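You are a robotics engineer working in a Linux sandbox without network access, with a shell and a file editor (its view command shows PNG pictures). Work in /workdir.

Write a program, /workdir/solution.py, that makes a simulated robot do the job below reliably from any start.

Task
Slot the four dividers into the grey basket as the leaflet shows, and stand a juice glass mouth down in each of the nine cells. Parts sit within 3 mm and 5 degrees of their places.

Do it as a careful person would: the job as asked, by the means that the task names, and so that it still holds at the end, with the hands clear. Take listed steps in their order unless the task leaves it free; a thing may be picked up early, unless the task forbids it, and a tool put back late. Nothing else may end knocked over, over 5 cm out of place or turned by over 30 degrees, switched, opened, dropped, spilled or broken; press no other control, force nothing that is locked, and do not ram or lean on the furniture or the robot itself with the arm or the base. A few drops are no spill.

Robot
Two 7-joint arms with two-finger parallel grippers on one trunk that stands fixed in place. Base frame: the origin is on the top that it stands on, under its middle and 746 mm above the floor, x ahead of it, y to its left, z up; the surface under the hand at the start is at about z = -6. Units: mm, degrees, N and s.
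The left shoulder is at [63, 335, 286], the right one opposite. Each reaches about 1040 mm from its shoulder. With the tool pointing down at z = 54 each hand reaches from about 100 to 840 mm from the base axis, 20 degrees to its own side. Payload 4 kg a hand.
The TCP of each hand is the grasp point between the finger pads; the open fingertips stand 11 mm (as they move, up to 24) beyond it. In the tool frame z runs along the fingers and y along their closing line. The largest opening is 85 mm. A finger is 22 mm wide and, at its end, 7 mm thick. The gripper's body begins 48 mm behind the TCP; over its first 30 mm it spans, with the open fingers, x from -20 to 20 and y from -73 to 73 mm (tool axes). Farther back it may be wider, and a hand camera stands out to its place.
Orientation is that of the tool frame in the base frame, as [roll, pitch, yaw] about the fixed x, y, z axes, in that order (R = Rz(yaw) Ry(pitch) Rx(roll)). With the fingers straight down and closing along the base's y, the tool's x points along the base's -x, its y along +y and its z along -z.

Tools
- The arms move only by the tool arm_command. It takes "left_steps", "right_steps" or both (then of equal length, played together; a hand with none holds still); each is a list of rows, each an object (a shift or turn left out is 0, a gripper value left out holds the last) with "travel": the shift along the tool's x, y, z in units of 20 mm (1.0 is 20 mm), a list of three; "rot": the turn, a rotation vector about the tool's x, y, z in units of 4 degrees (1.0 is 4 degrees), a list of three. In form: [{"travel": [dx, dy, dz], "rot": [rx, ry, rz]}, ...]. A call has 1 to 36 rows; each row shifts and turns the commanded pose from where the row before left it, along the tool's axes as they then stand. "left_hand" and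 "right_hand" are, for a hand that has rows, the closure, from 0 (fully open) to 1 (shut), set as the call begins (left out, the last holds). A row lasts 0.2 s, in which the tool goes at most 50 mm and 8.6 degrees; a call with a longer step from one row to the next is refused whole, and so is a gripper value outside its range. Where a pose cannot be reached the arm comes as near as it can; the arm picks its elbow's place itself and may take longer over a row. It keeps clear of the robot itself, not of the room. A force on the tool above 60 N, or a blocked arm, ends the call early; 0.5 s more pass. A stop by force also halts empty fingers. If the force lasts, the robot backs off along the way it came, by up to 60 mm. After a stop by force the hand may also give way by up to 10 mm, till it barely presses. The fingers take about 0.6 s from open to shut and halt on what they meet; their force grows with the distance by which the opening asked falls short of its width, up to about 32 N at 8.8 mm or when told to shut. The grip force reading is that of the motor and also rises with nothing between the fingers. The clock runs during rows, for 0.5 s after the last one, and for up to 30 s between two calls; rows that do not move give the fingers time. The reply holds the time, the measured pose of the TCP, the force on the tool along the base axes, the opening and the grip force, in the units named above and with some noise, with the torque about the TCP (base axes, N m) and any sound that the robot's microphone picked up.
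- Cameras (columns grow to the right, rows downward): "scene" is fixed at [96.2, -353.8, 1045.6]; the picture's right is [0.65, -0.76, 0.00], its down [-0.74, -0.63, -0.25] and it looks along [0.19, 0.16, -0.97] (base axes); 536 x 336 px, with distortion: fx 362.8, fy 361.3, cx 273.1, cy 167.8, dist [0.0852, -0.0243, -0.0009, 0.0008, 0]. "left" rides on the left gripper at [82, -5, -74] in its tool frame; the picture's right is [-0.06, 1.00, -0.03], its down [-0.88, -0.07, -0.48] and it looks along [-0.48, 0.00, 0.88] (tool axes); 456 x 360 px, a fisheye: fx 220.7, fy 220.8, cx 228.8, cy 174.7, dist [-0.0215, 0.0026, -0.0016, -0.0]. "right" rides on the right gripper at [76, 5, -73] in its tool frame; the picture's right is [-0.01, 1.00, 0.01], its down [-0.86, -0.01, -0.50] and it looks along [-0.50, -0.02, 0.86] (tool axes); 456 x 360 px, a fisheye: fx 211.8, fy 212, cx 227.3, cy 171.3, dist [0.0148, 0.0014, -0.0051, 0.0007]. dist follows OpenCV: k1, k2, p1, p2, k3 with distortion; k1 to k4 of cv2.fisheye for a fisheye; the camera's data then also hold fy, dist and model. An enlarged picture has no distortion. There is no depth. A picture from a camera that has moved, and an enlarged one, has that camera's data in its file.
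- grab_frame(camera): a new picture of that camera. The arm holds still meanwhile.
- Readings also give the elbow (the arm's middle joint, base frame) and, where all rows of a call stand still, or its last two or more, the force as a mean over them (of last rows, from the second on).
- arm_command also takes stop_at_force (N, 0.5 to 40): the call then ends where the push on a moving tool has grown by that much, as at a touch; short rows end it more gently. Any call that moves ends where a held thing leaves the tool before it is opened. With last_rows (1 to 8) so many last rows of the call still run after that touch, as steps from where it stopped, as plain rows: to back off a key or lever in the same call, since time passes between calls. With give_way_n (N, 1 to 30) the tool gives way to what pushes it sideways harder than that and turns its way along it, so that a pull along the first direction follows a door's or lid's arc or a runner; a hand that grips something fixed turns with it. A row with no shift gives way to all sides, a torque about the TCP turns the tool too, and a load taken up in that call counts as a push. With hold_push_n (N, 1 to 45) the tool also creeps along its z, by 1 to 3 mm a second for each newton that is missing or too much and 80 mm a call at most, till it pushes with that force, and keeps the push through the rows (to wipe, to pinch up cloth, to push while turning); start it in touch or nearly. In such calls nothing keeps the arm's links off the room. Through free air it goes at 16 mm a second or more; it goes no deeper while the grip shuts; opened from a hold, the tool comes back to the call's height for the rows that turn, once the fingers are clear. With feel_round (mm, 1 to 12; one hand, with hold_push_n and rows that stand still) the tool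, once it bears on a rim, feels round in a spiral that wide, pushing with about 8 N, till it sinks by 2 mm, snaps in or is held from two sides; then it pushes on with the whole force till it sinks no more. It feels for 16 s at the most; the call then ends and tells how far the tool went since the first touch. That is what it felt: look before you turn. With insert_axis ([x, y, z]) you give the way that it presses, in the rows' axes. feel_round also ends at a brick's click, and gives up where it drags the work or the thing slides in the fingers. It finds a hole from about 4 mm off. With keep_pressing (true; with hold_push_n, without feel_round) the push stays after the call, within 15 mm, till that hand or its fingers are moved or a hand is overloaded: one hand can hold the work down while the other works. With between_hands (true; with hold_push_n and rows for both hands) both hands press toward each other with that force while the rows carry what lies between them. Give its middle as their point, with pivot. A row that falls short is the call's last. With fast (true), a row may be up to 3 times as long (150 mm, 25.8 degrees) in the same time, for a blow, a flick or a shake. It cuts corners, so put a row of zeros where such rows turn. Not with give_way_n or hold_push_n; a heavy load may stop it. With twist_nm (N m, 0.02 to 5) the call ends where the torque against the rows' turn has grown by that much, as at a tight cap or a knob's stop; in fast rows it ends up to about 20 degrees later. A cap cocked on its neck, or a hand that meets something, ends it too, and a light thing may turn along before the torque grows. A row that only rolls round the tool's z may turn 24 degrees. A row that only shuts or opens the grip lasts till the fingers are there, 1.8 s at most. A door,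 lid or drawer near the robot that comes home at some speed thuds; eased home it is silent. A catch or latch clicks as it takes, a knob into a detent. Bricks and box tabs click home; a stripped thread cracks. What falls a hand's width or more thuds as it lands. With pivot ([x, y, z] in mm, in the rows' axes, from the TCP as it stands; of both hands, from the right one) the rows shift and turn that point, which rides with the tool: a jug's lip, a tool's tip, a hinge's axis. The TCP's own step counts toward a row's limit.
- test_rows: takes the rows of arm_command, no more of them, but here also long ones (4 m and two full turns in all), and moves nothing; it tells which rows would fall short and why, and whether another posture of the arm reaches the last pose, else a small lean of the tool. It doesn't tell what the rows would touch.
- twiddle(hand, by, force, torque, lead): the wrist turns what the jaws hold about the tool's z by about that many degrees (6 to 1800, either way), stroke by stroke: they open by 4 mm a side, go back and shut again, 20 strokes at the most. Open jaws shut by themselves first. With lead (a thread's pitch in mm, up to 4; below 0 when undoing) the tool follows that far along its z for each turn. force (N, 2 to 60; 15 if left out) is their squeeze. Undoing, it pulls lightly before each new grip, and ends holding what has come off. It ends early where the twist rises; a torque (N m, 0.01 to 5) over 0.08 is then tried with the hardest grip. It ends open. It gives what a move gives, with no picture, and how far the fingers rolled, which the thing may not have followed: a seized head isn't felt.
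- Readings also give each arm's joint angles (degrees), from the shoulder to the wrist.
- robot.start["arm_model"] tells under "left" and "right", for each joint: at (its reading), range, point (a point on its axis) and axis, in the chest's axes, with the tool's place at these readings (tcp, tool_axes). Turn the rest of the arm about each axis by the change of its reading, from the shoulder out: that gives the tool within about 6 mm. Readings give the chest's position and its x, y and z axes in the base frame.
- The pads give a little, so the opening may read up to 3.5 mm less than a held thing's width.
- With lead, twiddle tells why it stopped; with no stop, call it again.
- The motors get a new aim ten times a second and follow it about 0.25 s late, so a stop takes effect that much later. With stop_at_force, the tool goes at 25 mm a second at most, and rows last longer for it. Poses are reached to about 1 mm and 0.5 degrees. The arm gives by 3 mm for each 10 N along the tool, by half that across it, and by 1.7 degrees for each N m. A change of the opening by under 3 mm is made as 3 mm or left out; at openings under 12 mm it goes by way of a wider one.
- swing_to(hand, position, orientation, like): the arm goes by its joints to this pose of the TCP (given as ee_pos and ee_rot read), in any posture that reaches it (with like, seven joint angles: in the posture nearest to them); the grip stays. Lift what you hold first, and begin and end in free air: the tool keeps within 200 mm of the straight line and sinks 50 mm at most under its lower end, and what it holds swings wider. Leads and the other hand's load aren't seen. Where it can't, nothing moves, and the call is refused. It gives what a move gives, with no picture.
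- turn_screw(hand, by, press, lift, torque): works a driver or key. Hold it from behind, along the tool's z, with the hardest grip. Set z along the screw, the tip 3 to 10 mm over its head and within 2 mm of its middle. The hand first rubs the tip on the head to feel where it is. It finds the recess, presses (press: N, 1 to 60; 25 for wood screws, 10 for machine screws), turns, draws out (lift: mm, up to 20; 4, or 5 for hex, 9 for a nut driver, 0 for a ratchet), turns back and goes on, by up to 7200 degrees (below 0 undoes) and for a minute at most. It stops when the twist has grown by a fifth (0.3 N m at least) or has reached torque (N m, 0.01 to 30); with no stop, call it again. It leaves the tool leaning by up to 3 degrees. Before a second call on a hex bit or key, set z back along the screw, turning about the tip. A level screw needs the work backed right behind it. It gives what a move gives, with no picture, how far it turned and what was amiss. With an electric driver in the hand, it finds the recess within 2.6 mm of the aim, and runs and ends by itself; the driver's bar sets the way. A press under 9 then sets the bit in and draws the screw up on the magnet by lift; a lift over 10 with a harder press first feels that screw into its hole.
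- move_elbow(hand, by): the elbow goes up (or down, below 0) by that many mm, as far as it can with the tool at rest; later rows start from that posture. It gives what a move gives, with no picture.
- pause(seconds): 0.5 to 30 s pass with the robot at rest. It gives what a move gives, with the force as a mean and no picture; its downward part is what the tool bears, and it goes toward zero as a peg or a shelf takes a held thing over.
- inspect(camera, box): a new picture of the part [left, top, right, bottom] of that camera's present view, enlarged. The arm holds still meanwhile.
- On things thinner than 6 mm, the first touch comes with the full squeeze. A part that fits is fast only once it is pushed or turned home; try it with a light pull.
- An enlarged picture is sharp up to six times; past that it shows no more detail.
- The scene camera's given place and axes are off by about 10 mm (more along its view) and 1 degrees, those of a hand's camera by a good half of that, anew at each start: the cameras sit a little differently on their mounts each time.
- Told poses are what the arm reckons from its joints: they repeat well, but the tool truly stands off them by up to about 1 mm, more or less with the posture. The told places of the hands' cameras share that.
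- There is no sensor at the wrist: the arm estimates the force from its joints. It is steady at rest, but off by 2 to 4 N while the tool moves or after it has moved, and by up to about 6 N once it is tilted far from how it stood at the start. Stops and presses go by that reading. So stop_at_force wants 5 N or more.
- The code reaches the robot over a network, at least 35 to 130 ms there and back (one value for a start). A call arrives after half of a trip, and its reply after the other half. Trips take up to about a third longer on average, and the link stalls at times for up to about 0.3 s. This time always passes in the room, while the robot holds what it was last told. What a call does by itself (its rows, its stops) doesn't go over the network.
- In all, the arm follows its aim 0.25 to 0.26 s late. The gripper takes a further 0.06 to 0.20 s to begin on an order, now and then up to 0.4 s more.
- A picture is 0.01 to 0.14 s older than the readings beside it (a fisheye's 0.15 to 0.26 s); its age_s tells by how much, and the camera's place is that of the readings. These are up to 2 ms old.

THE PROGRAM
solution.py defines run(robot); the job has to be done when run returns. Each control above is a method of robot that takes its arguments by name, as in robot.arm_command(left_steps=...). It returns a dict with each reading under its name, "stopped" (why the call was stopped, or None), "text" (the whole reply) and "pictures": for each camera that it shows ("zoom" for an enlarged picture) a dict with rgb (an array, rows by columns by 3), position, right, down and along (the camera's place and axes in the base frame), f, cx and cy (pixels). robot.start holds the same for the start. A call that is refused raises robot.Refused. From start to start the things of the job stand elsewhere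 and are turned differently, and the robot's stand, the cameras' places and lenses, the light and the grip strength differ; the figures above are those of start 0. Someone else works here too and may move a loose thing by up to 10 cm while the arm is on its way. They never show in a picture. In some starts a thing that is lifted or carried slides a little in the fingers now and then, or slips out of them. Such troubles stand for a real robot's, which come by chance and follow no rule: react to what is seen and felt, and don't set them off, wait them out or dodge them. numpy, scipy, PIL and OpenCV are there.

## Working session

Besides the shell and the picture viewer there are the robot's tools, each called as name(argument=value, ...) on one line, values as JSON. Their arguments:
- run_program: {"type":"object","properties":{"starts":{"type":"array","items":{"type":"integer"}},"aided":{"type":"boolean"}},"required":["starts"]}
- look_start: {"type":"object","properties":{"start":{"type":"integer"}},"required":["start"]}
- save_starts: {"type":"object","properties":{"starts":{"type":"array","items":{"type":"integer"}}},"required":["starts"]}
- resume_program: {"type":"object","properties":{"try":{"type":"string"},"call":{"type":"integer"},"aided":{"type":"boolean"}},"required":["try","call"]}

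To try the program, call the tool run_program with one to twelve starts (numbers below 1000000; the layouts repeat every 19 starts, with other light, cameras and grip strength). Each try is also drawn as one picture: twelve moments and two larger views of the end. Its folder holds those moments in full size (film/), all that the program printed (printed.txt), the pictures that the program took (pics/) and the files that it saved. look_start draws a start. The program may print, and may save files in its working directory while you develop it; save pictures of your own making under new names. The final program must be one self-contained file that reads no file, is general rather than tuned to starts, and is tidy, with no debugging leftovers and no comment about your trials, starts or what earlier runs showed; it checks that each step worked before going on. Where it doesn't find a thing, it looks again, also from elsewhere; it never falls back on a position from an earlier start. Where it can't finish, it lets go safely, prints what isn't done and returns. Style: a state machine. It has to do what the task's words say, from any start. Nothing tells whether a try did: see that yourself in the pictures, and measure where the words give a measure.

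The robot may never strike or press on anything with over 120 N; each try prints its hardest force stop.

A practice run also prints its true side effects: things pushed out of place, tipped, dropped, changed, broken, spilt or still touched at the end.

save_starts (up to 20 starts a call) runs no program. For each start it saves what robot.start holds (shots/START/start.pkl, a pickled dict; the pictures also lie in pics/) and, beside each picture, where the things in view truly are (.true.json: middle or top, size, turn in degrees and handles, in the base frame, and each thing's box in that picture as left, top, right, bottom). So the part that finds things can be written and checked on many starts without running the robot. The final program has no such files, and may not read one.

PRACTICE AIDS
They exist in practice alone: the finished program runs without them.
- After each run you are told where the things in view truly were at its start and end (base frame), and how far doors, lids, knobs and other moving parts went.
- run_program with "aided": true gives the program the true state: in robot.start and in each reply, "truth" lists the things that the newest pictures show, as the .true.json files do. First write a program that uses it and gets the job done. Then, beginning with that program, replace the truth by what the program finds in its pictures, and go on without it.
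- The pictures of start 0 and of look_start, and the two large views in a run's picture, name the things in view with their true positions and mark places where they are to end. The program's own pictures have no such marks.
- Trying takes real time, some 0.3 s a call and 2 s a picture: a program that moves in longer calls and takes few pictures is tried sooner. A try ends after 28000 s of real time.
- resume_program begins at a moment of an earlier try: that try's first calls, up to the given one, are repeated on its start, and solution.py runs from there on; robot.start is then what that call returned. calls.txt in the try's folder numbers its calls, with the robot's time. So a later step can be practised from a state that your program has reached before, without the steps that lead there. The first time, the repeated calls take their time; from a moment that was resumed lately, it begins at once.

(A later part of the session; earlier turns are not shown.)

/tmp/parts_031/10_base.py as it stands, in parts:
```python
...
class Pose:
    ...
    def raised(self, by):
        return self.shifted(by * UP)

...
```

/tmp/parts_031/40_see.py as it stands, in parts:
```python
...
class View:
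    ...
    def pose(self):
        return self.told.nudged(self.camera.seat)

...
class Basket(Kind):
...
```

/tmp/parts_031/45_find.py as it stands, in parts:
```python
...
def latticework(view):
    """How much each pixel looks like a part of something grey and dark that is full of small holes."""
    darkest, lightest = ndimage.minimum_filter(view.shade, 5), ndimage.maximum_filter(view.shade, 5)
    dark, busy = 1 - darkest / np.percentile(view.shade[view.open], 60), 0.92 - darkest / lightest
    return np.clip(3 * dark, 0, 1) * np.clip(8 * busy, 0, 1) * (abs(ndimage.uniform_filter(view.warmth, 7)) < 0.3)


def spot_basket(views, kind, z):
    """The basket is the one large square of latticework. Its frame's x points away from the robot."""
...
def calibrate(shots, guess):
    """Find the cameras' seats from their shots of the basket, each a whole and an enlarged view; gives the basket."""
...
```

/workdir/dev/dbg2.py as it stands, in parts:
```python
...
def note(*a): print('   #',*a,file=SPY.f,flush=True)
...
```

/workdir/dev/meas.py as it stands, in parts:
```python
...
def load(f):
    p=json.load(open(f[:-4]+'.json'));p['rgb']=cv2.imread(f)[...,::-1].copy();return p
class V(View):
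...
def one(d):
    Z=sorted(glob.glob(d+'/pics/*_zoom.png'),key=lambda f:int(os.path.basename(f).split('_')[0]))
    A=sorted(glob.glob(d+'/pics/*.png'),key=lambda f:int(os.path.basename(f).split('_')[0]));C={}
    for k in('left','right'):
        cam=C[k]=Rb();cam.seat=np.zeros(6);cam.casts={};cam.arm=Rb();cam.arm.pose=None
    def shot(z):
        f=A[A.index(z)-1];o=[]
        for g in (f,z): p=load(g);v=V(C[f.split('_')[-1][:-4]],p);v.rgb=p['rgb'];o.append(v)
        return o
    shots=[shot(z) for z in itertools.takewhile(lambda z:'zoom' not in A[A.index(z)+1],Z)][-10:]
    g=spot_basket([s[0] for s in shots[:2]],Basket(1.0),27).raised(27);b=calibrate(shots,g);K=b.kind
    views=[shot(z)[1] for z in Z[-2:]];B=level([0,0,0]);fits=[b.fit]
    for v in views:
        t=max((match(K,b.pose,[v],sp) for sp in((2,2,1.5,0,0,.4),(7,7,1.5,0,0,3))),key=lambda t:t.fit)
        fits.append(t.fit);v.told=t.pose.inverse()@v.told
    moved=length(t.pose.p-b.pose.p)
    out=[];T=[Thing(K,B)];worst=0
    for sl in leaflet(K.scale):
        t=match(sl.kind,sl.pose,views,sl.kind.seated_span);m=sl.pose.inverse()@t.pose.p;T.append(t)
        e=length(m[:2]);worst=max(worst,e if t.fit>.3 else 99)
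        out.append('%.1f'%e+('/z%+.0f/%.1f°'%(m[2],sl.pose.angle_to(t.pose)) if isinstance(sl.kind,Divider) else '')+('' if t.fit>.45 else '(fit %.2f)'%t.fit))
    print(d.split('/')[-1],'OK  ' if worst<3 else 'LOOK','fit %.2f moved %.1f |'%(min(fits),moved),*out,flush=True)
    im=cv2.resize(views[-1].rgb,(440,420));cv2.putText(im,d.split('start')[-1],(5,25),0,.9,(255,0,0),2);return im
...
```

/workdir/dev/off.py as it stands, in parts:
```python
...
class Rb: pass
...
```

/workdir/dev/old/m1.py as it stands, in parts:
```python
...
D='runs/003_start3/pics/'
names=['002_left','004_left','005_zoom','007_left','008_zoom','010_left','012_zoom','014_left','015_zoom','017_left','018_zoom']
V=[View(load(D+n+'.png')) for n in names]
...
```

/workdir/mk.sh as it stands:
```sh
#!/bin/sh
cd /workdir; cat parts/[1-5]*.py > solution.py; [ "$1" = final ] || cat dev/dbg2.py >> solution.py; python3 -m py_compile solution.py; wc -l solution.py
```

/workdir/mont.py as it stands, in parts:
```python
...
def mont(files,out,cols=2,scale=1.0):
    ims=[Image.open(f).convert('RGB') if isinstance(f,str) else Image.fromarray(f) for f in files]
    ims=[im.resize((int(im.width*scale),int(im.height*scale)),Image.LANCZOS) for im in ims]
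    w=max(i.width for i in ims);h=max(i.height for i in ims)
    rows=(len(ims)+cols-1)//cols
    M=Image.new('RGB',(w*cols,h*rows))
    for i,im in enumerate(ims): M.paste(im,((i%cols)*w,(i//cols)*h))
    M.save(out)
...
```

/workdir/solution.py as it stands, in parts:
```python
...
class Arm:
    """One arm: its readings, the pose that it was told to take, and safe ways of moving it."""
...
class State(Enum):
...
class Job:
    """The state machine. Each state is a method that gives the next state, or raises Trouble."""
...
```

```bash
cd /workdir && cat parts/45_find.py | sed -n 1,140p; cat > /tmp/m94.py <<'E'
import sys;sys.path+=['/workdir/dev']
from meas import *
d='runs/032_start94'
Z=sorted(glob.glob(d+'/pics/*_zoom.png'),key=lambda f:int(os.path.basename(f).split('_')[0]))
A=sorted(glob.glob(d+'/pics/*.png'),key=lambda f:int(os.path.basename(f).split('_')[0]));C={}
for k in('left','right'):
    cam=C[k]=Rb();cam.seat=np.zeros(6);cam.casts={};cam.arm=Rb();cam.arm.pose=None
def shot(z):
    f=A[A.index(z)-1];o=[]
    for g in (f,z): p=load(g);v=V(C[f.split('_')[-1][:-4]],p);v.rgb=p['rgb'];o.append(v)
    return o
zs=list(itertools.takewhile(lambda z:'zoom' not in A[A.index(z)+1],Z));print(zs)
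shots=[shot(z) for z in zs][-10:]
g=spot_basket([s[0] for s in shots[:2]],Basket(1.0),27).raised(27);b=calibrate(shots,g);K=b.kind
print(g.p,g.yaw,b.pose.p,b.pose.yaw,K.scale,{k:(c.casts,c.seat) for k,c in C.items()})
mont([cv2.resize(s[1].rgb,(440,420)) for s in shots],'/tmp/c94.png',4)
E
python3 /tmp/m94.py
```

```text
# ---------------------------------------------------------------- searching the bench

WORK_DEPTH = 540         # the basket stands wholly before this x, where the hands work under the shelves


def bench_grid(step, z):
    x, y = np.meshgrid(np.arange(60, 660, step), np.arange(-750, 750, step), indexing="ij")
    return np.stack([x, y, np.full(x.shape, z)], -1)


def chart(views, grids, layer):
    """The mean of a picture layer over the views that show each place of the grids."""
    total, shown = 0, 0
    for view in views:
        pixels = view.project(np.array(grids))
        total += view.sample(layer(view) * view.open, pixels).sum(0)
        shown += view.sample(view.open, pixels).sum(0)
    return total / np.maximum(shown, len(grids))


def footprints(kind, values, grid, yaws, border):
    """Poses, best first, at which the values are high within a thing's footprint and low in a border round it."""
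    step = grid[1, 0, 0] - grid[0, 0, 0]
    count = int((1.42 * kind.half + border[1]) / step)
    patch = np.moveaxis(np.mgrid[-count:count + 1, -count:count + 1, -1:0], 0, -1)[:, :, 0] * step
    scores = []
    for yaw in yaws:
        gap = kind.gap(patch @ turn(UP, yaw))
        inside, around = gap < step / 2, (gap > border[0]) & (gap < border[1])
        weights = np.float32(inside / inside.sum() - around / around.sum())
        scores.append(cv2.filter2D(np.float32(values), -1, weights, borderType=cv2.BORDER_CONSTANT))
    scores = np.array(scores)
    peaks = np.argwhere((scores > 0.15) & (scores == ndimage.maximum_filter(scores, 9, mode="wrap")))
    return [level(grid[i, j], yaws[k]) for k, i, j in peaks[np.argsort(-scores[tuple(peaks.T)])]]


def latticework(view):
    """How much each pixel looks like a part of something grey and dark that is full of small holes."""
    darkest, lightest = ndimage.minimum_filter(view.shade, 5), ndimage.maximum_filter(view.shade, 5)
    dark, busy = 1 - darkest / np.percentile(view.shade[view.open], 60), 0.92 - darkest / lightest
    return np.clip(3 * dark, 0, 1) * np.clip(8 * busy, 0, 1) * (abs(ndimage.uniform_filter(view.warmth, 7)) < 0.3)


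def spot_basket(views, kind, z):
    """The basket is the one large square of latticework. Its frame's x points away from the robot."""
    grid = bench_grid(5, z)
    lattice = chart(views, [grid], latticework) * (grid[..., 0] < WORK_DEPTH)
    found = footprints(kind, lattice, grid, range(-45, 45, 3), (5, 25))
    if not found:
        raise Trouble("the basket is not in view")
    return found[0]


def relocate(kind, pose, views, height_span):
    """The basket wherever it stands, with its frame turned as little as may be from `pose`."""
    rough = spot_basket(views, kind, pose.p[2])
    return match(kind, level(rough.p, pose.yaw + wrap(rough.yaw - pose.yaw, 90)), views, (16, 16, height_span, 0, 0, 7))


def calibrate(shots, guess):
    """Find the cameras' seats from their shots of the basket, each a whole and an enlarged view; gives the basket."""
    cameras = list(dict.fromkeys(views[0].camera for views in shots))
    kind = Basket(1.0)
    x = np.concatenate([guess.p, [guess.yaw, kind.half], *(camera.seat for camera in cameras)])
    starts = [relocate(kind, guess, views[:1], 36).pose for views in shots]
    for tolerance in (4.0, 1.5, 1.0):
        traces = [Trace(kind, match(kind, match(kind, start, views[-1:], [6, 6, 10, 0, 0, 2]).pose, views[-1:],
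                                    [1, 1, 2, 1.5, 1.5, 0.5]).pose, views[-1]) for start, views in zip(starts, shots)]
        edges = np.concatenate([trace.nearest_edges(2) for trace in traces])

        def misses(x):
            seats = dict(zip(cameras, x[5:].reshape(-1, 6)))
            offsets = [trace.offsets(level(x[:3], x[3]) @ (trace.points * x[4] / trace.kind.half),
                                     trace.view.told.nudged(seats[trace.view.camera])) for trace in traces]
            return np.concatenate([(np.concatenate(offsets) - edges)[np.isfinite(edges)],
                                   *(seat / SEAT_PLAY for seat in seats.values())])

        best = least_squares(misses, x, loss="cauchy", f_scale=tolerance, x_scale="jac")
        x = best.x
        for camera, seat in zip(cameras, x[5:].reshape(-1, 6)):
            camera.seat = seat
        kind, starts = Basket(x[4] / 100), [level(x[:3], x[3])] * len(shots)
    return Thing(kind, starts[0], (abs(best.fun[:5 - len(x)]) < 2).sum() / len(edges), len(shots))


def spot_trays(views, z):
    """The middles of the two largest patches of warm colour."""
    grid = bench_grid(10, z)
    beige = chart(views, [grid], lambda view: np.clip(12 * view.warmth - 0.4, 0, 1))
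    beige = ndimage.gaussian_filter(beige, 9, mode="constant")
    peaks = np.argwhere((beige > 0.1) & (beige == ndimage.maximum_filter(beige, 25)))
    return [grid[i, j] for i, j in peaks[np.argsort(-beige[tuple(peaks.T)])][:2]]


def find_dividers(views, kind, z):
    """Upright dividers, with their tops at height z, show their colour all the way up in every view."""
    grid = bench_grid(2.5, z)
    colour = chart(views, [grid - depth * kind.height * UP for depth in (0.1, 0.35, 0.65, 0.85)],
                   lambda view: ndimage.maximum_filter(kind.colour(view.warmth), 3))
    found = []
    for pose in footprints(kind, colour ** 3, grid, range(0, 180, 2), (7, 15))[:60]:
        if all(thing.gap(pose.p) > 12 for thing in found):
            found.append(match(kind, pose, views, [25, 5, 0, 0, 0, 3]))
    return [thing for thing in found if thing.fit > 0.5 and thing.shown > 1.2]


def find_glasses(views, kind, z):
    """Glasses, with their bases at height z, show the same outline in every view."""
    grid = bench_grid(16, z).reshape(-1, 3)
    shown = np.transpose([view.shows(view.project(grid - kind.height / 2 * UP)) for view in views])
    candidates = [scan(kind, level(place), list(itertools.compress(views, seen)), [9, 9, 0, 0, 0, 0])
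                  for place, seen in zip(grid, shown) if seen.sum() > 1]
    found = []
    for thing in sorted(candidates, key=lambda thing: -thing.fit):
        if thing.fit > 0.15 and thing.shown > 1 and all(other.gap(thing.pose.p) > kind.half for other in found):
            closer = scan(kind, thing.pose, views, [4, 4, 3, 0, 0, 0])
            fitted = match(kind, closer.pose, views, [2, 2, 0, 0, 0, 0])
            if closer.fit * fitted.fit > 0.22 and fitted.shown > 1:
                found.append(replace(fitted, fit=closer.fit * fitted.fit))
    return found


def flanks(view, grid, along, radius):
    """How well edges run along both sides of a rod through each place of the grid."""
    aside = radius * unit(np.cross(along, grid - view.pose.p))
    pixels, ahead = (view.project(np.array([grid + aside, grid - aside]) + k * along) for k in (0, 1))
    return -(view.crossing(pixels, ahead - pixels) * view.shows(pixels)).mean(0)


def find_fallen_glasses(shots, kind, middle):
    """Glasses that lie round `middle`, with their axes at its height, show two short flanks in every whole view."""
    whole, enlarged = [shot[0] for shot in shots], [view for shot in shots for view in shot[1:]]
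    patch, yaws = np.moveaxis(np.mgrid[-240:240:5, -200:200:1.5, :1], 0, -1)[:, :, 0], range(0, 180, 3)
    scores = np.array([sum(flanks(view, level(middle, yaw) @ patch, heading(yaw), (kind.top + kind.half) / 2)
                           for view in whole) for yaw in yaws])
    scores = ndimage.uniform_filter1d(scores, 15, axis=1) - ndimage.uniform_filter1d(scores, 29, axis=1) / 2
    peaks = np.argwhere(scores == ndimage.maximum_filter(scores, (5, 11, 21)))
    poses = [kind.lying(level(middle, yaws[k]) @ patch[i, j], yaws[k] + flip)
['runs/032_start94/pics/031_zoom.png', 'runs/032_start94/pics/037_zoom.png', 'runs/032_start94/pics/044_zoom.png', 'runs/032_start94/pics/049_zoom.png', 'runs/032_start94/pics/054_zoom.png', 'runs/032_start94/pics/168_zoom.png', 'runs/032_start94/pics/480_zoom.png', 'runs/032_start94/pics/485_zoom.png']
[335.  25.  54.] -45.0 [348.4 -62.   57.3] -91.50153593805487 1.078247636012938 {'left': ({True: np.float32(0.99944735), False: np.float32(1.0259137)}, array([-1.1, -1.1, -3.4, -0.3, -0.1,  0.5])), 'right': ({True: np.float32(0.8761757), False: np.float32(0.8270285)}, array([ 5. , -7. ,  4.5,  0.2, -0.2, -0.4]))}
```

View /tmp/c94.png

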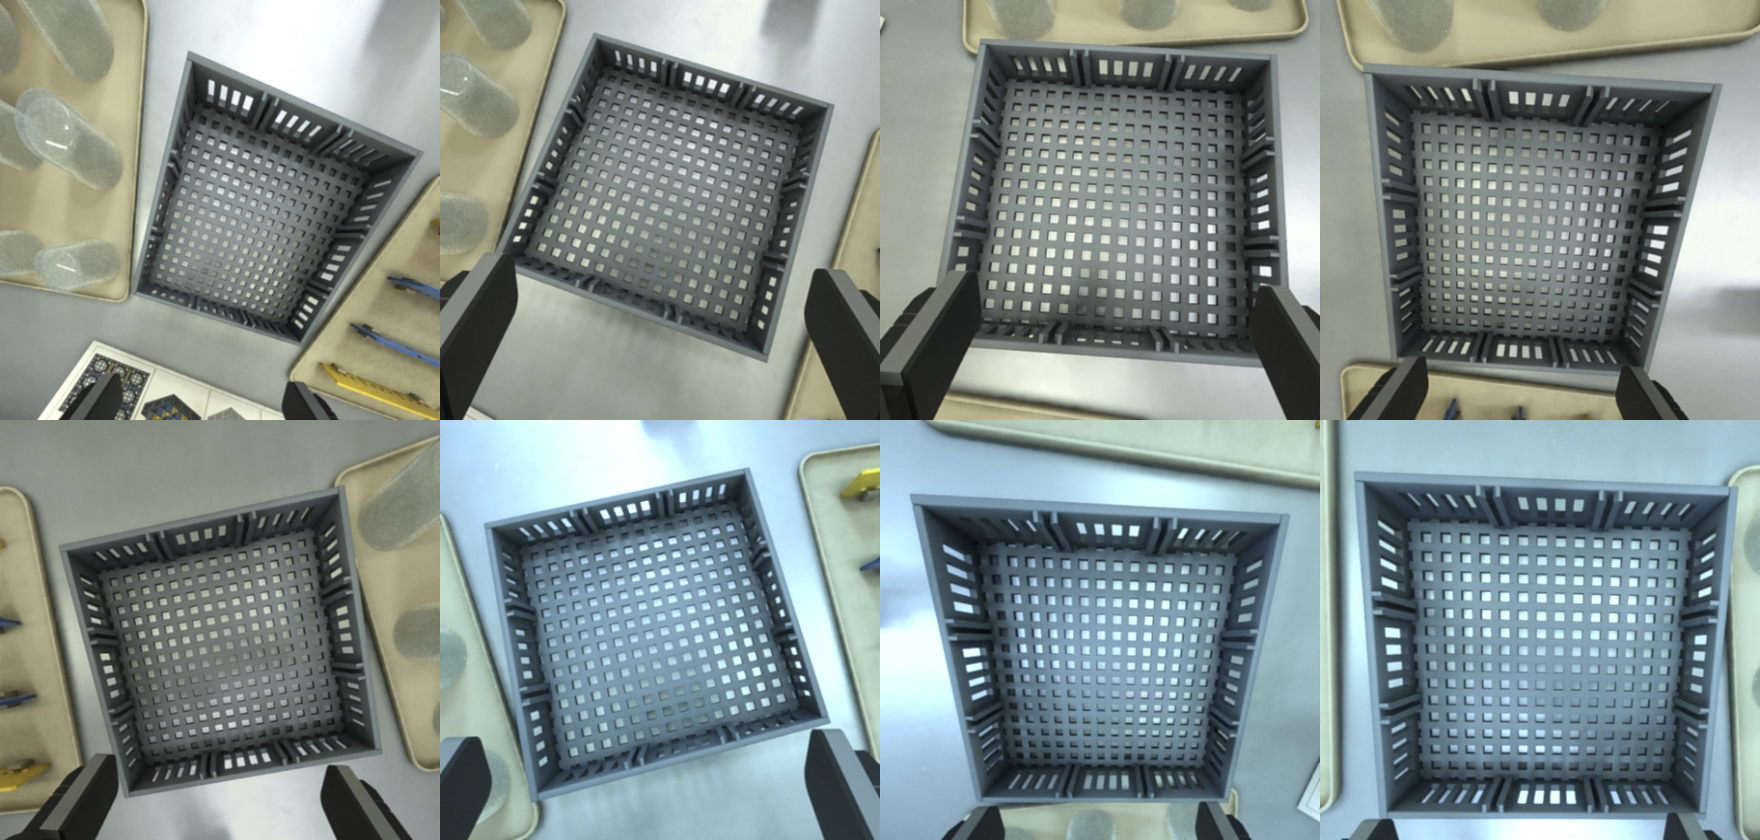

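```bash
cd /workdir && sed -i 's/b=calibrate(shots,g);K=b.kind/b=calibrate(shots,g);K=b.kind;b=replace(b,pose=level(b.pose.p,wrap(b.pose.yaw,90)))/' dev/meas.py && python3 dev/meas.py '032_start94'
cat > /tmp/l94.py <<'E'
import sys;sys.path+=['/workdir/dev']
from meas import *
d='runs/032_start94/pics/';C={}
for k in('left','right'):
    cam=C[k]=Rb();cam.seat=np.zeros(6);cam.casts={};cam.arm=Rb();cam.arm.pose=None
ims=[]
for n in['010_left','018_right','030_left','036_left']:
    p=load(d+n+'.png');v=V(C[n[4:]],p)
    ims+=[p['rgb'],np.repeat(np.uint8(255*latticework(v)*v.open)[...,None],3,2)]
mont(ims,'/tmp/l94.png',4)
E
python3 /tmp/l94.py
```

```text
032_start94 OK   fit 0.71 moved 0.6 | 0.4/z+2/0.0° 0.4/z+2/0.4° 1.2/z+2/0.2°(fit 0.41) 1.6/z-1/0.3° 1.0 0.7 1.2 0.6 1.2 0.4 0.5 1.0 0.7
```

View /tmp/l94.png

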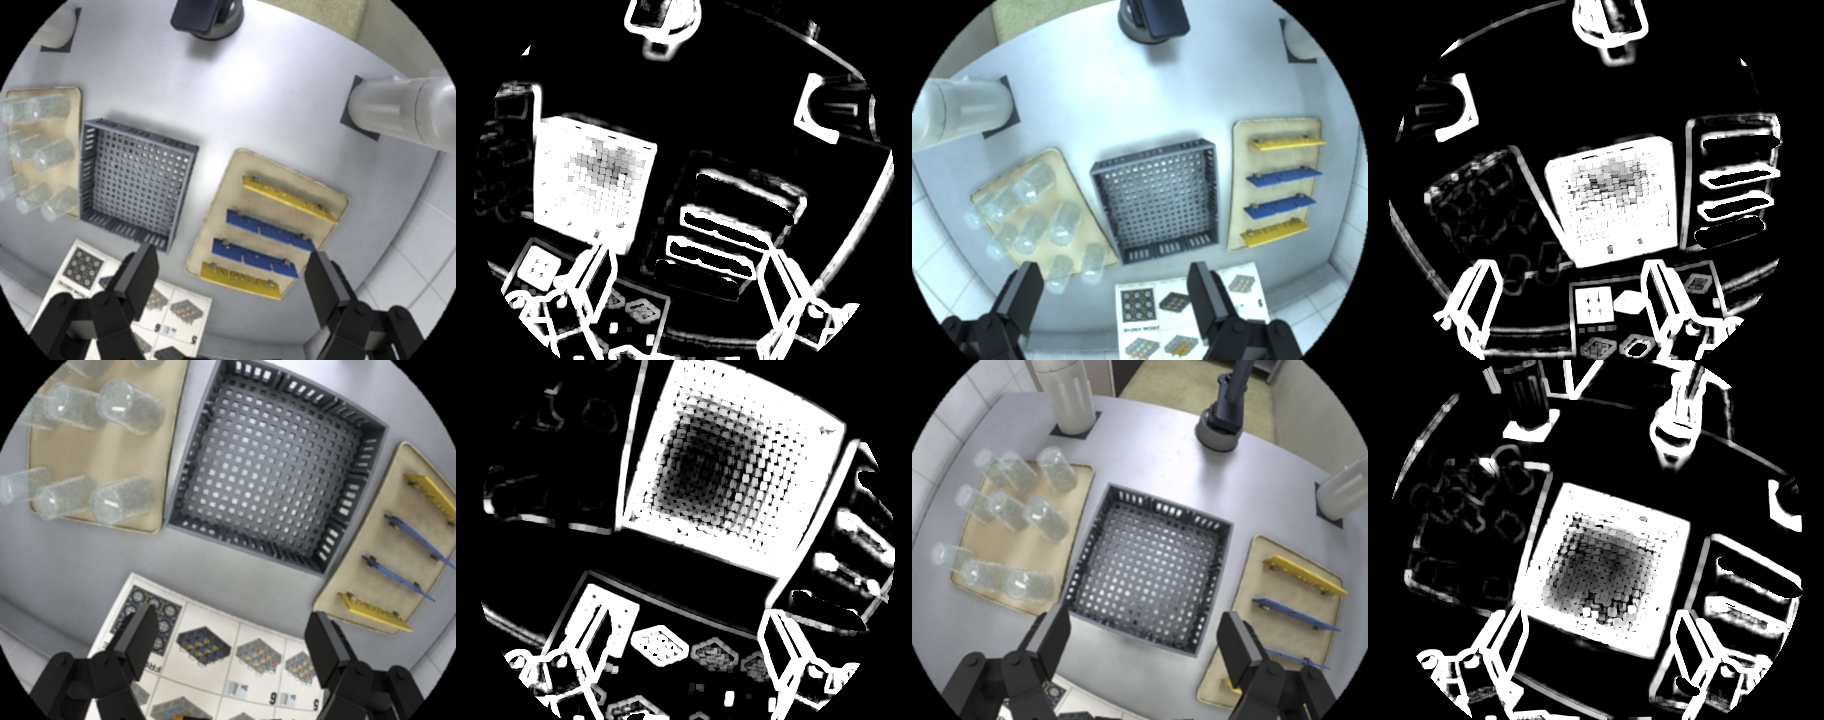

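```bash
cd /workdir && ./mk.sh && cat >> solution.py <<'E'
EXTRA=None
Job.choose=lambda s: State.DONE
_sb=spot_basket
def spot_basket(*a):
    r=_sb(*a);note('SPOT',len(a[0]),r.p,round(r.yaw));return r
_rt=Arm.route
def _r(s,goal):
    r=_rt(s,goal);note('ROUTE',s.side,s.joints.round(),'->',goal.round(),None if r is None else [x.round() for x in r]);return r
Arm.route=_r
E
python3 -m py_compile solution.py; ls runs | sed 's/_.*//' | uniq -c | tr '\n' ' '; ls runs/*/log.pkl | wc -l; grep -h REFUSED runs/*/trace.txt | sed 's/.*REFUSED//; s/\[.*//; s/[0-9]\+/N/g' | sort | uniq -c | sort -rn | head
```

```text
1613 solution.py
      6 012       3 013       3 014       8 015       1 016       1 017       8 018      12 019       1 020       4 022       2 023      12 024       4 025      12 026       1 027       6 030      12 031      12 032 62
   1497  it found no way there; nothing moved 
```

run_program(starts=[94])

```text
start 94: the program ran to its end; ended at 445 s after 255 calls; force stops 0; side effects: none; picture: runs/033_start94/film.png
truly, at the start (base frame, mm): glass basket middle [348.0, -63.0, 29.0], turned -91.0 degrees; long divider middle [431.0, 224.0, 30.0], turned -96.0 degrees; long divider middle [356.0, 232.0, 30.0], turned 84.0 degrees; cross divider middle [281.0, 239.0, 30.0], turned -96.0 degrees; cross divider middle [507.0, 217.0, 30.0], turned 84.0 degrees; juice glass middle [439.0, -236.0, 47.0], turned 162.0 degrees; juice glass middle [457.0, -332.0, 47.0], turned -69.0 degrees; juice glass middle [458.0, -434.0, 47.0], turned 173.0 degrees; juice glass middle [326.0, -252.0, 47.0], turned -42.0 degrees; juice glass middle [331.0, -338.0, 47.0], turned 163.0 degrees; juice glass middle [338.0, -431.0, 47.0], turned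 -162.0 degrees; juice glass middle [231.0, -277.0, 47.0], turned -113.0 degrees; juice glass middle [251.0, -365.0, 47.0], turned 115.0 degrees; juice glass middle [253.0, -438.0, 47.0], turned 2.0 degrees; draining tray middle [350.0, -343.0, 6.0], turned -83.0 degrees; glass basket leaflet middle [687.0, -41.0, 127.0], turned -98.0 degrees
truly, at the end (base frame, mm): glass basket middle [348.0, -63.0, 29.0], turned -91.0 degrees; long divider middle [431.0, 224.0, 30.0], turned -96.0 degrees; long divider middle [356.0, 232.0, 30.0], turned 84.0 degrees; cross divider middle [281.0, 239.0, 30.0], turned -96.0 degrees; cross divider middle [507.0, 217.0, 30.0], turned 84.0 degrees; juice glass middle [439.0, -236.0, 47.0], turned 162.0 degrees; juice glass middle [457.0, -332.0, 47.0], turned -69.0 degrees; juice glass middle [458.0, -434.0, 47.0], turned 173.0 degrees; juice glass middle [326.0, -252.0, 47.0], turned -42.0 degrees; juice glass middle [331.0, -338.0, 47.0], turned 163.0 degrees; juice glass middle [338.0, -431.0, 47.0], turned -162.0 degrees; juice glass middle [231.0, -277.0, 47.0], turned -113.0 degrees; juice glass middle [251.0, -365.0, 47.0], turned 115.0 degrees; juice glass middle [253.0, -438.0, 47.0], turned 2.0 degrees; draining tray middle [350.0, -343.0, 6.0], turned -83.0 degrees; divider tray middle [394.0, 228.0, 11.0], turned -96.0 degrees
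Not done: far long divider, near long divider, right cross divider, left cross divider, far right glass, far centre glass, far left glass, middle right glass, middle centre glass, middle left glass, near right glass, near centre glass, near left glass
```

```bash
cd /workdir && cp /tmp/solution_031.py solution.py; grep -v " pic \|arm_c" runs/033_start94/trace.txt | sed 's/ F \[[^]]*\]//; s/it found no way there; nothing moved//; s/array//g; s/  */ /g; s/\. / /g; s/\.,//g' | cut -c1-260 | head -150
```

```text
 # STATE withdraw None cpu 1 mem 98
1 swing right t 4.5 [ 279.7 -320.2 215.1] [179.9 0.1 89.9] w 85.3 dq 3.0 [111 15 127 132 -14 58 114] [ 33 -217 691]
2 swing left t 7.6 [279.5 40 215.2] [-180 0.1 -179.9] w 85.3 dq 1.0 [ 54 14 1 109 0 57 128] [123 253 695]
 # STATE survey None cpu 3 mem 143
 # ROUTE right [111 15 127 132 -14 58 114.] -> [134 29 161 127 -9 81 120.] [([135 28 158 132 -33 87 121.])]
3 swing right t 11.7 [ 199.5 -180.1 289.8] [179.9 -24.7 89.9] w 85.3 dq 4.0 [131 30 156 132 -33 89 124] [ -66 -160 650]
4 swing right t 13.7 [ 200 -320 290.] [-179.8 -0.1 90 ] w 85.3 dq 4.0 [131 30 159 127 -10 81 123] [ -63 -159 650]
 # ROUTE left [ 54 14 1 109 -0 57 128.] -> [-35 -7 -76 109 -7 73 125.] None
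 # ROUTE left [ 54 14 1 109 -0 57 128.] -> [-46 -19 -75 109 -18 77 157.] None
 # ROUTE left [ 54 14 1 109 -0 57 128.] -> [154 12 118 112 -11 74 133.] []
5 swing left t 43.8 [234.7 109.5 299.9] [ 179.8 0.3 -165 ] w 85.3 dq 4.0 [150 14 116 112 -13 75 135] [-27 263 692]
 # ROUTE left [150 14 116 112 -13 75 135.] -> [134 29 161 127 -9 81 120.] [([145 31 137 122 -21 82 135.])]
8 swing left t 48.1 [200 179.7 289.4] [-179.9 -0.2 -135 ] w 85.3 dq 0.0 [144 31 137 122 -21 82 135] [-111 187 643]
9 swing left t 49.9 [199.8 320.4 289.7] [-179.7 0 -90 ] w 85.3 dq 3.0 [131 30 160 128 -10 81 123] [-66 158 649]
 # ROUTE right [131 30 159 127 -10 81 123.] -> [154 12 118 112 -11 74 133.] [([145 31 137 122 -21 82 135.])]
10 swing right t 53.1 [ 199.7 -180.1 290 ] [-179.8 0.2 134.9] w 85.3 dq 1.0 [145 31 137 122 -21 82 134] [-111 -190 644]
11 swing right t 54.8 [ 235 -109.5 299.9] [-179.9 -0.2 164.9] w 85.3 dq 4.0 [150 14 116 112 -13 75 135] [ -24 -265 693]
 # SPOT 2 [ 400 -110 27.] 0
 # STATE calibrate None cpu 33 mem 148
 # ROUTE right [150 14 117 112 -13 75 135.] -> [ 50 18 155 128 -32 78 116.] [([158 24 169 132 -30 79 110.])]
14 swing right t 61.2 [ 199.8 -180.2 290.1] [-179.9 -24.9 90.1] w 85.3 dq 6.0 [152 25 165 132 -30 81 113] [ -87 -230 667]
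15 swing right t 66.6 [ 200 -520.1 290.3] [-179.7 -24.8 0 ] w 85.3 dq 3.0 [ 47 18 153 128 -32 79 117] [ 164 -244 685]
 # ROUTE left [131 30 160 128 -10 81 123.] -> [ 75 48 59 69 -40 83 144.] [([135 29 105 108 -29 82 156.]), ([105 24 71 111 -26 64 157.]), ([ 66 29 29 95 -42 68 114.])]
16 swing left t 71.3 [200.2 40.2 289.9] [-179.9 0 179.8] w 85.3 dq 4.0 [137 26 102 108 -26 79 152] [-69 191 662]
17 swing left t 73.6 [280.1 40.2 214.9] [179.8 0.2 179.8] w 85.3 dq 2.0 [104 24 70 111 -25 63 156] [ 27 160 669]
18 swing left t 76.6 [ 280.2 -100 215.3] [ 180 -25.1 -135 ] w 85.3 dq 4.0 [ 63 28 24 95 -40 67 112] [155 153 656]
19 swing left t 78.8 [441.9 -89.2 209.7] [-179.9 0.1 -165.1] w 85.3 dq 6.0 [ 73 46 54 69 -36 81 142] [158 38 572]
 # SPOT 1 [350 -60 54.] 0
 # ROUTE left [ 73 46 54 69 -36 81 142.] -> [ 12 63 -68 51 22 101 103.] [([ 58 58 0 35 -21 100 120.])]
23 swing left t 84.8 [ 280 -239.7 215.3] [-179.9 -24.9 -179.9] w 85.3 dq 1.0 [ 58 57 -1 36 -20 100 120] [253 33 512]
24 swing left t 88.5 [414.1 -53.9 247.8] [-180 -35.1 -164.8] w 85.3 dq 2.0 [ 12 62 -67 51 20 101 103] [422 261 488]
 # ROUTE left [ 12 62 -67 51 20 101 103.] -> [ 73 29 63 126 -76 62 128.] [([ 50 61 -33 34 5 99 110.])]
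28 swing left t 93.5 [ 279.3 -240.5 215 ] [ 179.7 -25.1 -179.8] w 85.3 dq 1.0 [ 50 61 -33 34 5 99 110] [299 52 493]
29 swing left t 98.4 [349.6 5 177 ] [180 -34.7 -90.1] w 85.3 dq 4.0 [ 70 27 59 126 -74 59 127] [134 146 657]
 # ROUTE left [ 70 27 59 126 -74 59 126.] -> [ 68 28 30 104 -23 50 63.] []
33 swing left t 103.8 [350.2 -10.5 153.5] [-179.9 -5.2 -90.1] w 85.3 dq 2.0 [ 67 28 28 105 -22 49 62] [144 151 658]
 # ROUTE left [ 67 28 28 105 -22 49 62.] -> [ 92 23 35 111 -4 39 -42.] []
37 swing left t 111.0 [295.9 -44.8 171.8] [-180 -14.8 -14.8] w 85.3 dq 1.0 [ 91 23 34 111 -3 39 -43] [ 64 162 671]
 # ROUTE left [ 91 23 34 111 -3 39 -43.] -> [-23 -24 -14 126 -6 77 11.] [([-22 -21 -58 138 -5 33 -34.])]
41 swing left t 119.9 [280 180 215.1] [179.8 -25.1 0.1] w 85.3 dq 0.0 [-22 -21 -58 138 -5 33 -34] [-87 281 677]
42 swing left t 122.9 [199.8 319.8 290.2] [-179.9 0 0 ] w 85.3 dq 2.0 [-21 -24 -14 126 -6 77 10] [-103 272 669]
 # ROUTE right [ 47 18 153 128 -32 79 117.] -> [ -1 61 -96 94 60 93 100.] [([ 5 -2 0 134 -33 51 107.]), ([ 53 14 0 109 -0 57 82.]), ([ 54 50 -38 53 28 84 96.]), ([ 49 64 -49 28 43 96 111.])]
43 swing right t 135.8 [ 279.9 -179.9 214.6] [-179.8 -25 90 ] w 85.3 dq 1.0 [ 6 -2 2 134 -33 51 107] [ 49 -337 706]
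44 swing right t 138.8 [279.8 -40.2 214.9] [-179.8 -0.1 134.8] w 85.3 dq 1.0 [ 54 14 2 109 -1 58 83] [ 124 -252 694]
45 swing_to right REFUSED [280 240 215.] [ 54.5 50.5 -37.5 53.3 28.2 83.6 96.1]
46 swing right t 140.9 [286.5 112.1 218.6] [-177.8 3.4 164.1] w 85.3 dq 1.0 [ 55 32 -17 81 13 70 90] [ 193 -153 644]
47 swing_to right REFUSED [280 240 215.] [ 54.5 50.5 -37.5 53.3 28.2 83.6 96.1]
48 swing right t 142.4 [280.4 182.6 217.9] [-178.4 2.6 174.2] w 85.3 dq 0.0 [ 55 41 -27 67 21 77 93] [ 224 -109 604]
49 swing_to right REFUSED [280 240 215.] [ 54.5 50.5 -37.5 53.3 28.2 83.6 96.1]
 # ROUTE right [ 55 41 -27 67 21 77 93.] -> [ -1 61 -96 94 60 93 100.] [([ 50 24 -33 83 13 77 96.]), ([ 57 49 -56 50 39 96 129.]), ([ 46 66 -84 53 67 100 126.])]
50 swing right t 146.6 [200 100.3 290.7] [ 179.9 -0.1 -179.9] w 85.3 dq 2.0 [ 49 24 -34 83 14 77 96] [ 176 -206 671]
51 swing_to right REFUSED [200 240 290.] [ 56.8 49.4 -56.3 49.5 39.4 95.8 128.6]
52 swing right t 148.5 [195.4 177.3 297.1] [-179.7 1.2 -153.9] w 85.3 dq 0.0 [ 53 37 -45 67 26 86 112] [ 216 -137 626]
53 swing_to right REFUSED [200 240 290.] [ 56.8 49.4 -56.3 49.5 39.4 95.8 128.6]
54 swing_to right REFUSED [195.7 211.5 296.7] [ 54.9 43.1 -50.9 58.1 33 90.9 120.4]
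 # ROUTE right [ 53 37 -45 67 26 86 112.] -> [ -1 61 -96 94 60 93 100.] [([ 46 31 -27 86 15 67 104.]), ([ 61 47 -19 54 14 81 103.]), ([ 50 61 -33 34 5 99 110.])]
55 swing right t 153.4 [280.2 99.9 215.2] [179.9 0 179.7] w 85.3 dq 1.0 [ 45 31 -29 86 16 67 104] [ 217 -183 648]
56 swing_to right REFUSED [280 240 215.] [ 61 47.3 -19.3 53.8 14.2 80.9 103.4]
57 swing right t 155.2 [287.8 174.3 218.9] [179.6 -0.5 179.5] w 85.3 dq 1.0 [ 52 39 -25 70 16 74 103] [ 228 -124 612]
58 swing_to right REFUSED [280 240 215.] [ 61 47.3 -19.3 53.8 14.2 80.9 103.4]
59 swing_to right REFUSED [285.8 208.2 217.8] [ 56.5 43.3 -22.3 61.8 15 77.4 103.1]
 # ROUTE right [ 52 39 -25 70 16 74 103.] -> [ -1 61 -96 94 60 93 100.] [([ 72 21 0 84 -0 75 108.]), ([ 68 42 -20 50 13 90 142.]), ([ 53 60 -86 49 64 107 74.]), ([ 46 66 -84 53 67 100 81.])]
60 swing right t 160.3 [199.6 99.4 290 ] [ 179.9 0 -180 ] w 85.3 dq 1.0 [ 71 20 -1 84 0 75 108] [ 113 -192 680]
61 swing_to right REFUSED [200 240 290.] [ 68 41.9 -20.1 50.3 13.3 89.6 141.7]
62 swing right t 161.9 [197.8 175.8 292.7] [-178.7 0.7 -155.4] w 85.3 dq 2.0 [ 68 32 -13 67 8 83 124] [ 146 -127 645]
63 swing_to right REFUSED [200 240 290.] [ 68 41.9 -20.1 50.3 13.3 89.6 141.7]
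64 swing_to right REFUSED [198.1 209.7 292.2] [ 68.2 36.8 -16.5 58.6 10.7 86.2 132.8]
 # ROUTE left [-21 -24 -14 126 -6 77 10.] -> [ 2 -5 0 130 0 55 -2.] [([-22 -21 -58 138 -5 33 -34.])]
65 swing_to left REFUSED [280 180 215.] [-21.8 -20.9 -57.8 138.2 -5 32.9 -33.7]
66 swing_to left REFUSED [259.5 267.8 248.5] [-21.5 -22.5 -35.7 132.2 -5.3 55.1 -11.8]
67 swing left t 165.5 [233.3 298.7 268 ] [-175.8 -6.1 0.7] w 85.3 dq 1.0 [-22 -23 -25 129 -6 66 0] [-99 272 671]
68 swing_to left REFUSED [259.5 267.8 248.5] [-21.5 -22.5 -35.7 132.2 -5.3 55.1 -11.8]
 # ROUTE left [-22 -23 -25 129 -6 66 -0.] -> [ 2 -5 0 130 0 55 -2.] [([ 2 1 0 134 3 20 -4.])]
69 swing left t 170.2 [419.8 319.9 205 ] [-179.9 -24.9 0 ] w 85.3 dq 7.0 [ -4 1 -7 134 3 20 -5] [ 67 336 707]
70 swing left t 172.7 [280.2 319.7 215.1] [-179.9 -0.1 0.2] w 85.3 dq 0.0 [ 3 -5 0 130 0 55 -3] [ 22 337 705]
 # ROUTE right [ 68 32 -13 67 8 83 124.] -> [ -8 60 -98 99 59 92 71.] [([ 46 66 -84 53 67 100 81.])]
71 swing_to right REFUSED [280 240 215.] [ 45.9 65.8 -84.1 52.7 67.1 100 80.6]
72 swing right t 177.1 [210.1 203 231.8] [-172.5 1.5 -159.8] w 85.3 dq 1.0 [ 57 48 -48 60 37 91 103] [234 -71 568]
73 swing_to right REFUSED [280 240 215.] [ 45.9 65.8 -84.1 52.7 67.1 100 80.6]
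74 swing_to right REFUSED [235 224 219.7] [ 51.6 57.1 -65.8 56.4 52 95.5 91.6]
 # ROUTE right [ 57 48 -48 60 37 91 103.] -> [ -8 60 -98 99 59 92 71.] [([ 54 50 -38 53 28 84 96.]), ([ 50 61 -33 34 5 99 110.])]
75 swing_to right REFUSED [280 240 215.] [ 54.5 50.5 -37.5 53.3 28.2 83.6 96.1]
76 swing_to right REFUSED [242.5 221.9 221.7] [ 55.9 49.5 -42.5 56.7 32.6 87.3 99.4]
77 swing right t 180.4 [225.8 212.1 225.7] [-174.3 1 -164.9] w 85.3 dq 1.0 [ 57 49 -44 58 34 89 101] [238 -71 566]
78 swing_to right REFUSED [242.5 221.9 221.7] [ 55.9 49.5 -42.5 56.7 32.6 87.3 99.4]
 # ROUTE right [ 57 49 -44 58 34 89 101.] -> [ -8 60 -98 99 59 92 71.] None
 # ROUTE left [ 3 -5 0 130 0 55 -3.] -> [-23 -24 -14 126 -6 77 11.] [([-56 -56 -25 133 -17 75 -8.])]
79 swing_to left REFUSED [200 320 290.] [-55.6 -56 -24.9 132.8 -17.4 75.1 -7.8]
80 swing_to left REFUSED [233.8 333.9 283.6] [-26.4 -30.6 -12.2 131.5 -8.7 65 -5.2]
81 swing left t 185.7 [258.3 331.4 255.7] [177.5 -6.6 12.1] w 85.3 dq 0.0 [-12 -18 -6 131 -4 60 -4] [-67 310 686]
82 swing_to left REFUSED [233.8 333.9 283.6] [-26.4 -30.6 -12.2 131.5 -8.7 65 -5.2]
 # ROUTE left [-12 -18 -6 131 -4 60 -4.] -> [-23 -24 -14 126 -6 77 11.] []
83 swing_to left REFUSED [200 320 290.] [-23.1 -24.2 -14.5 126.2 -6 77.4 11.2]
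84 swing_to left REFUSED [229.6 327.1 272.7] [-17.3 -20.9 -10.1 128.5 -5.1 68.7 3.6]
85 swing left t 187.1 [243.5 329.4 263.7] [178.2 -5.1 9.2] w 85.3 dq 1.0 [-13 -19 -7 130 -4 64 -1] [-77 303 683]
86 swing_to left REFUSED [229.6 327.1 272.7] [-17.3 -20.9 -10.1 128.5 -5.1 68.7 3.6]
 # ROUTE left [-13 -19 -7 130 -4 64 -1.] -> [-23 -24 -14 126 -6 77 11.] None
 # ROUTE left [-13 -19 -7 130 -4 64 -1.] -> [-23 -24 -14 126 -6 77 -34.] []
87 swing_to left REFUSED [200 320 290.] [-23.1 -24.2 -14.5 126.2 -6 77.4 -33.8]
88 swing_to left REFUSED [222.1 325.6 276.8] [-18.3 -21.7 -10.8 128 -5.2 70.8 -17.3]
89 swing_to left REFUSED [232.8 327.7 270.1] [-15.8 -20.5 -9 128.9 -4.8 67.6 -9 ]
 # ROUTE left [-13 -19 -7 130 -4 64 -1.] -> [-23 -24 -14 126 -6 77 -34.] None
 # ROUTE left [-13 -19 -7 130 -4 64 -1.] -> [-23 -24 -14 126 -6 77 146.] [([-21 -23 -17 131 -32 76 105.])]
90 swing_to left REFUSED [200 180 290.] [-21.4 -22.7 -16.7 130.9 -32.3 76.3 105.4]
91 swing_to left REFUSED [219.3 254.6 270 ] [-17.4 -21 -12 130.3 -18.3 70.3 52.3]
92 swing_to left REFUSED [230.7 292.2 265 ] [-15.4 -20.2 -9.6 130.1 -11.4 67.3 25.8]
 # ROUTE left [-13 -19 -7 130 -4 64 -1.] -> [-23 -24 -14 126 -6 77 146.] None
 # ROUTE left [-13 -19 -7 130 -4 64 -1.] -> [ 2 -5 0 130 0 55 43.] [([ 2 1 0 134 3 20 -4.])]
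93 swing left t 197.3 [420.2 319.9 205 ] [180 -24.9 0 ] w 85.3 dq 6.0 [ -3 1 -6 134 3 20 -5] [ 67 336 707]
94 swing_to left REFUSED [280 320 215.] [ 2.5 -5.1 0.2 130 0 55 42.7]
95 swing left t 199.4 [352.9 322.7 203.2] [-174.6 -11.3 -22.9] w 85.3 dq 3.0 [ -3 -2 -5 132 2 38 19] [ 45 335 706]
96 swing_to left REFUSED [280 320 215.] [ 2.5 -5.1 0.2 130 0 55 42.7]
97 swing left t 200.9 [317.2 321.4 207.3] [-176 -4.9 -33.9] w 85.3 dq 2.0 [ -2 -4 -5 131 1 46 31] [ 34 334 706]
98 swing_to left REFUSED [280 320 215.] [ 2.5 -5.1 0.2 130 0 55 42.7]
 # ROUTE left [ -2 -4 -5 131 1 46 31.] -> [ 2 -5 0 130 0 55 43.] None
 # ROUTE left [ -2 -4 -5 131 1 46 31.] -> [ 4 -23 0 127 0 77 -4.] [([-52 -49 -19 135 -39 90 84.])]
99 swing_to left REFUSED [200 180 290.] [-52.4 -49.4 -19 135.1 -39.2 89.8 83.6]
100 swing_to left REFUSED [226.6 280.9 269.1] [-27.4 -26.4 -11.9 133 -19.2 68.1 57.2]
101 swing_to left REFUSED [266.6 313 242.4] [-15 -15 -8.4 131.9 -9.3 57.2 44.1]
 # ROUTE left [ -2 -4 -5 131 1 46 31.] -> [ 4 -23 0 127 0 77 -4.] [([ 5 -2 0 134 -33 51 107.]), ([-52 -49 -19 135 -39 90 84.])]
102 swing_to left REFUSED [280 180 215.] [ 4.9 -1.7 0.2 133.8 -33 50.7 107.2]
103 swing_to left REFUSED [293.3 250.2 202.7] [ 1.2 -2.6 -2.3 132.3 -16.1 48.5 69 ]
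104 swing left t 208.9 [304.2 285.8 202.9] [179 -7.1 -47.6] w 85.3 dq 0.0 [ -1 -3 -4 132 -8 47 50] [ 37 335 706]
105 swing_to left REFUSED [293.3 250.2 202.7] [ 1.2 -2.6 -2.3 132.3 -16.1 48.5 69 ]
 # ROUTE left [ -1 -3 -4 132 -8 47 50.] -> [ 4 -23 0 127 0 77 -4.] [([ 24 22 -39 110 1 31 31.]), ([63 28 0 87 -0 65 27.]), ([ 2 14 -74 105 14 72 10.]), ([ 3 -21 -49 124 -17 46 -0.]), ([-51 -38 -49 120 -28 88 10.])]
106 swing_to left REFUSED [ 280 -100 215.] [ 23.8 21.8 -39.1 109.7 1.3 31.4 30.8]
107 swing_to left REFUSED [355.7 119.2 200 ] [ 11.5 9.4 -21.3 120.7 -3.3 39.4 40.4]
108 swing_to left REFUSED [342.2 215 201 ] [ 5.3 3.2 -12.4 126.1 -5.7 43.4 45.3]
 # ROUTE left [ -1 -3 -4 132 -8 47 50.] -> [ 4 -23 0 127 0 77 -4.] [([-69 -9 -61 129 -10 56 14.]), ([-74 -21 -85 122 -24 62 -44.]), ([-42 -30 -51 125 2 77 -95.])]
109 swing left t 219.8 [280.3 320.3 215 ] [-179.9 0 0 ] w 85.3 dq 4.0 [-65 -8 -58 129 -8 56 12] [ 24 273 701]
110 swing_to left REFUSED [280 180 215.] [-73.5 -21.2 -84.9 122.5 -24.1 61.8 -44 ]
111 swing_to left REFUSED [288.4 251.9 223.5] [-69.2 -14.8 -71.5 125.6 -16.3 58.8 -16.2]
112 swing_to left REFUSED [286.2 286.8 221.1] [-67 -11.6 -64.9 127.2 -12.4 57.4 -2.3]
 # ROUTE left [-65 -8 -58 129 -8 56 12.] -> [134 29 161 127 -9 81 30.] [([ 94 9 103 136 -31 24 33.]), ([ 94 21 112 135 -46 71 134.])]
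113 swing_to left REFUSED [420 320 205.] [ 93.7 9.2 102.9 135.5 -30.6 24.4 33 ]
114 swing left t 225.7 [352.3 301.6 194.8] [168.9 -10.2 0.6] w 85.3 dq 27.0 [-13 1 -5 131 -19 40 22] [ 68 337 706]
115 swing_to left REFUSED [420 320 205.] [ 93.7 9.2 102.9 135.5 -30.6 24.4 33 ]
116 swing left t 229.0 [384.9 309.7 176.9] [172.7 -14.3 1.2] w 85.3 dq 0.0 [ 40 5 49 134 -25 32 27] [ 98 308 704]
117 swing_to left REFUSED [420 320 205.] [ 93.7 9.2 102.9 135.5 -30.6 24.4 33 ]
 # ROUTE left [ 40 5 49 134 -25 32 27.] -> [134 29 161 127 -9 81 30.] [([ 94 21 112 135 -46 71 134.])]
118 swing_to left REFUSED [280 180 215.] [ 94.1 21.1 112.4 135.4 -45.6 71.3 133.8]
119 swing_to left REFUSED [314 257.9 169.4] [ 67.2 13.2 80.6 134.5 -35.2 51.6 80.6]
120 swing_to left REFUSED [344.5 287.1 165.2] [ 53.8 9.2 64.7 134.1 -30 41.8 54 ]
 # ROUTE left [ 40 5 49 134 -25 32 27.] -> [134 29 161 127 -9 81 30.] [([102 22 89 129 -31 29 7.]), ([157 25 171 127 -4 78 16.])]
121 swing_to left REFUSED [420 180 205.] [102 22 89.1 129.1 -31.3 29 7 ]
122 swing_to left REFUSED [405.2 254 172.2] [ 71.2 13.6 68.9 131.4 -28.1 30.4 17.2]
123 swing_to left REFUSED [395.1 283.2 170.8] [ 55.8 9.4 58.9 132.5 -26.4 31.2 22.3]
 # ROUTE left [ 40 5 49 134 -25 32 27.] -> [134 29 161 127 -9 81 30.] [([ 74 16 47 119 -38 30 45.]), ([102 22 89 129 -31 29 7.]), ([157 25 171 127 -4 78 16.])]
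124 swing_to left REFUSED [420 40 205.] [ 74.1 16.4 47.1 119.5 -38.4 29.6 44.8]
125 swing_to left REFUSED [428.7 189.4 191.3] [ 57.3 10.8 47.9 126.5 -31.6 30.8 36.1]
```

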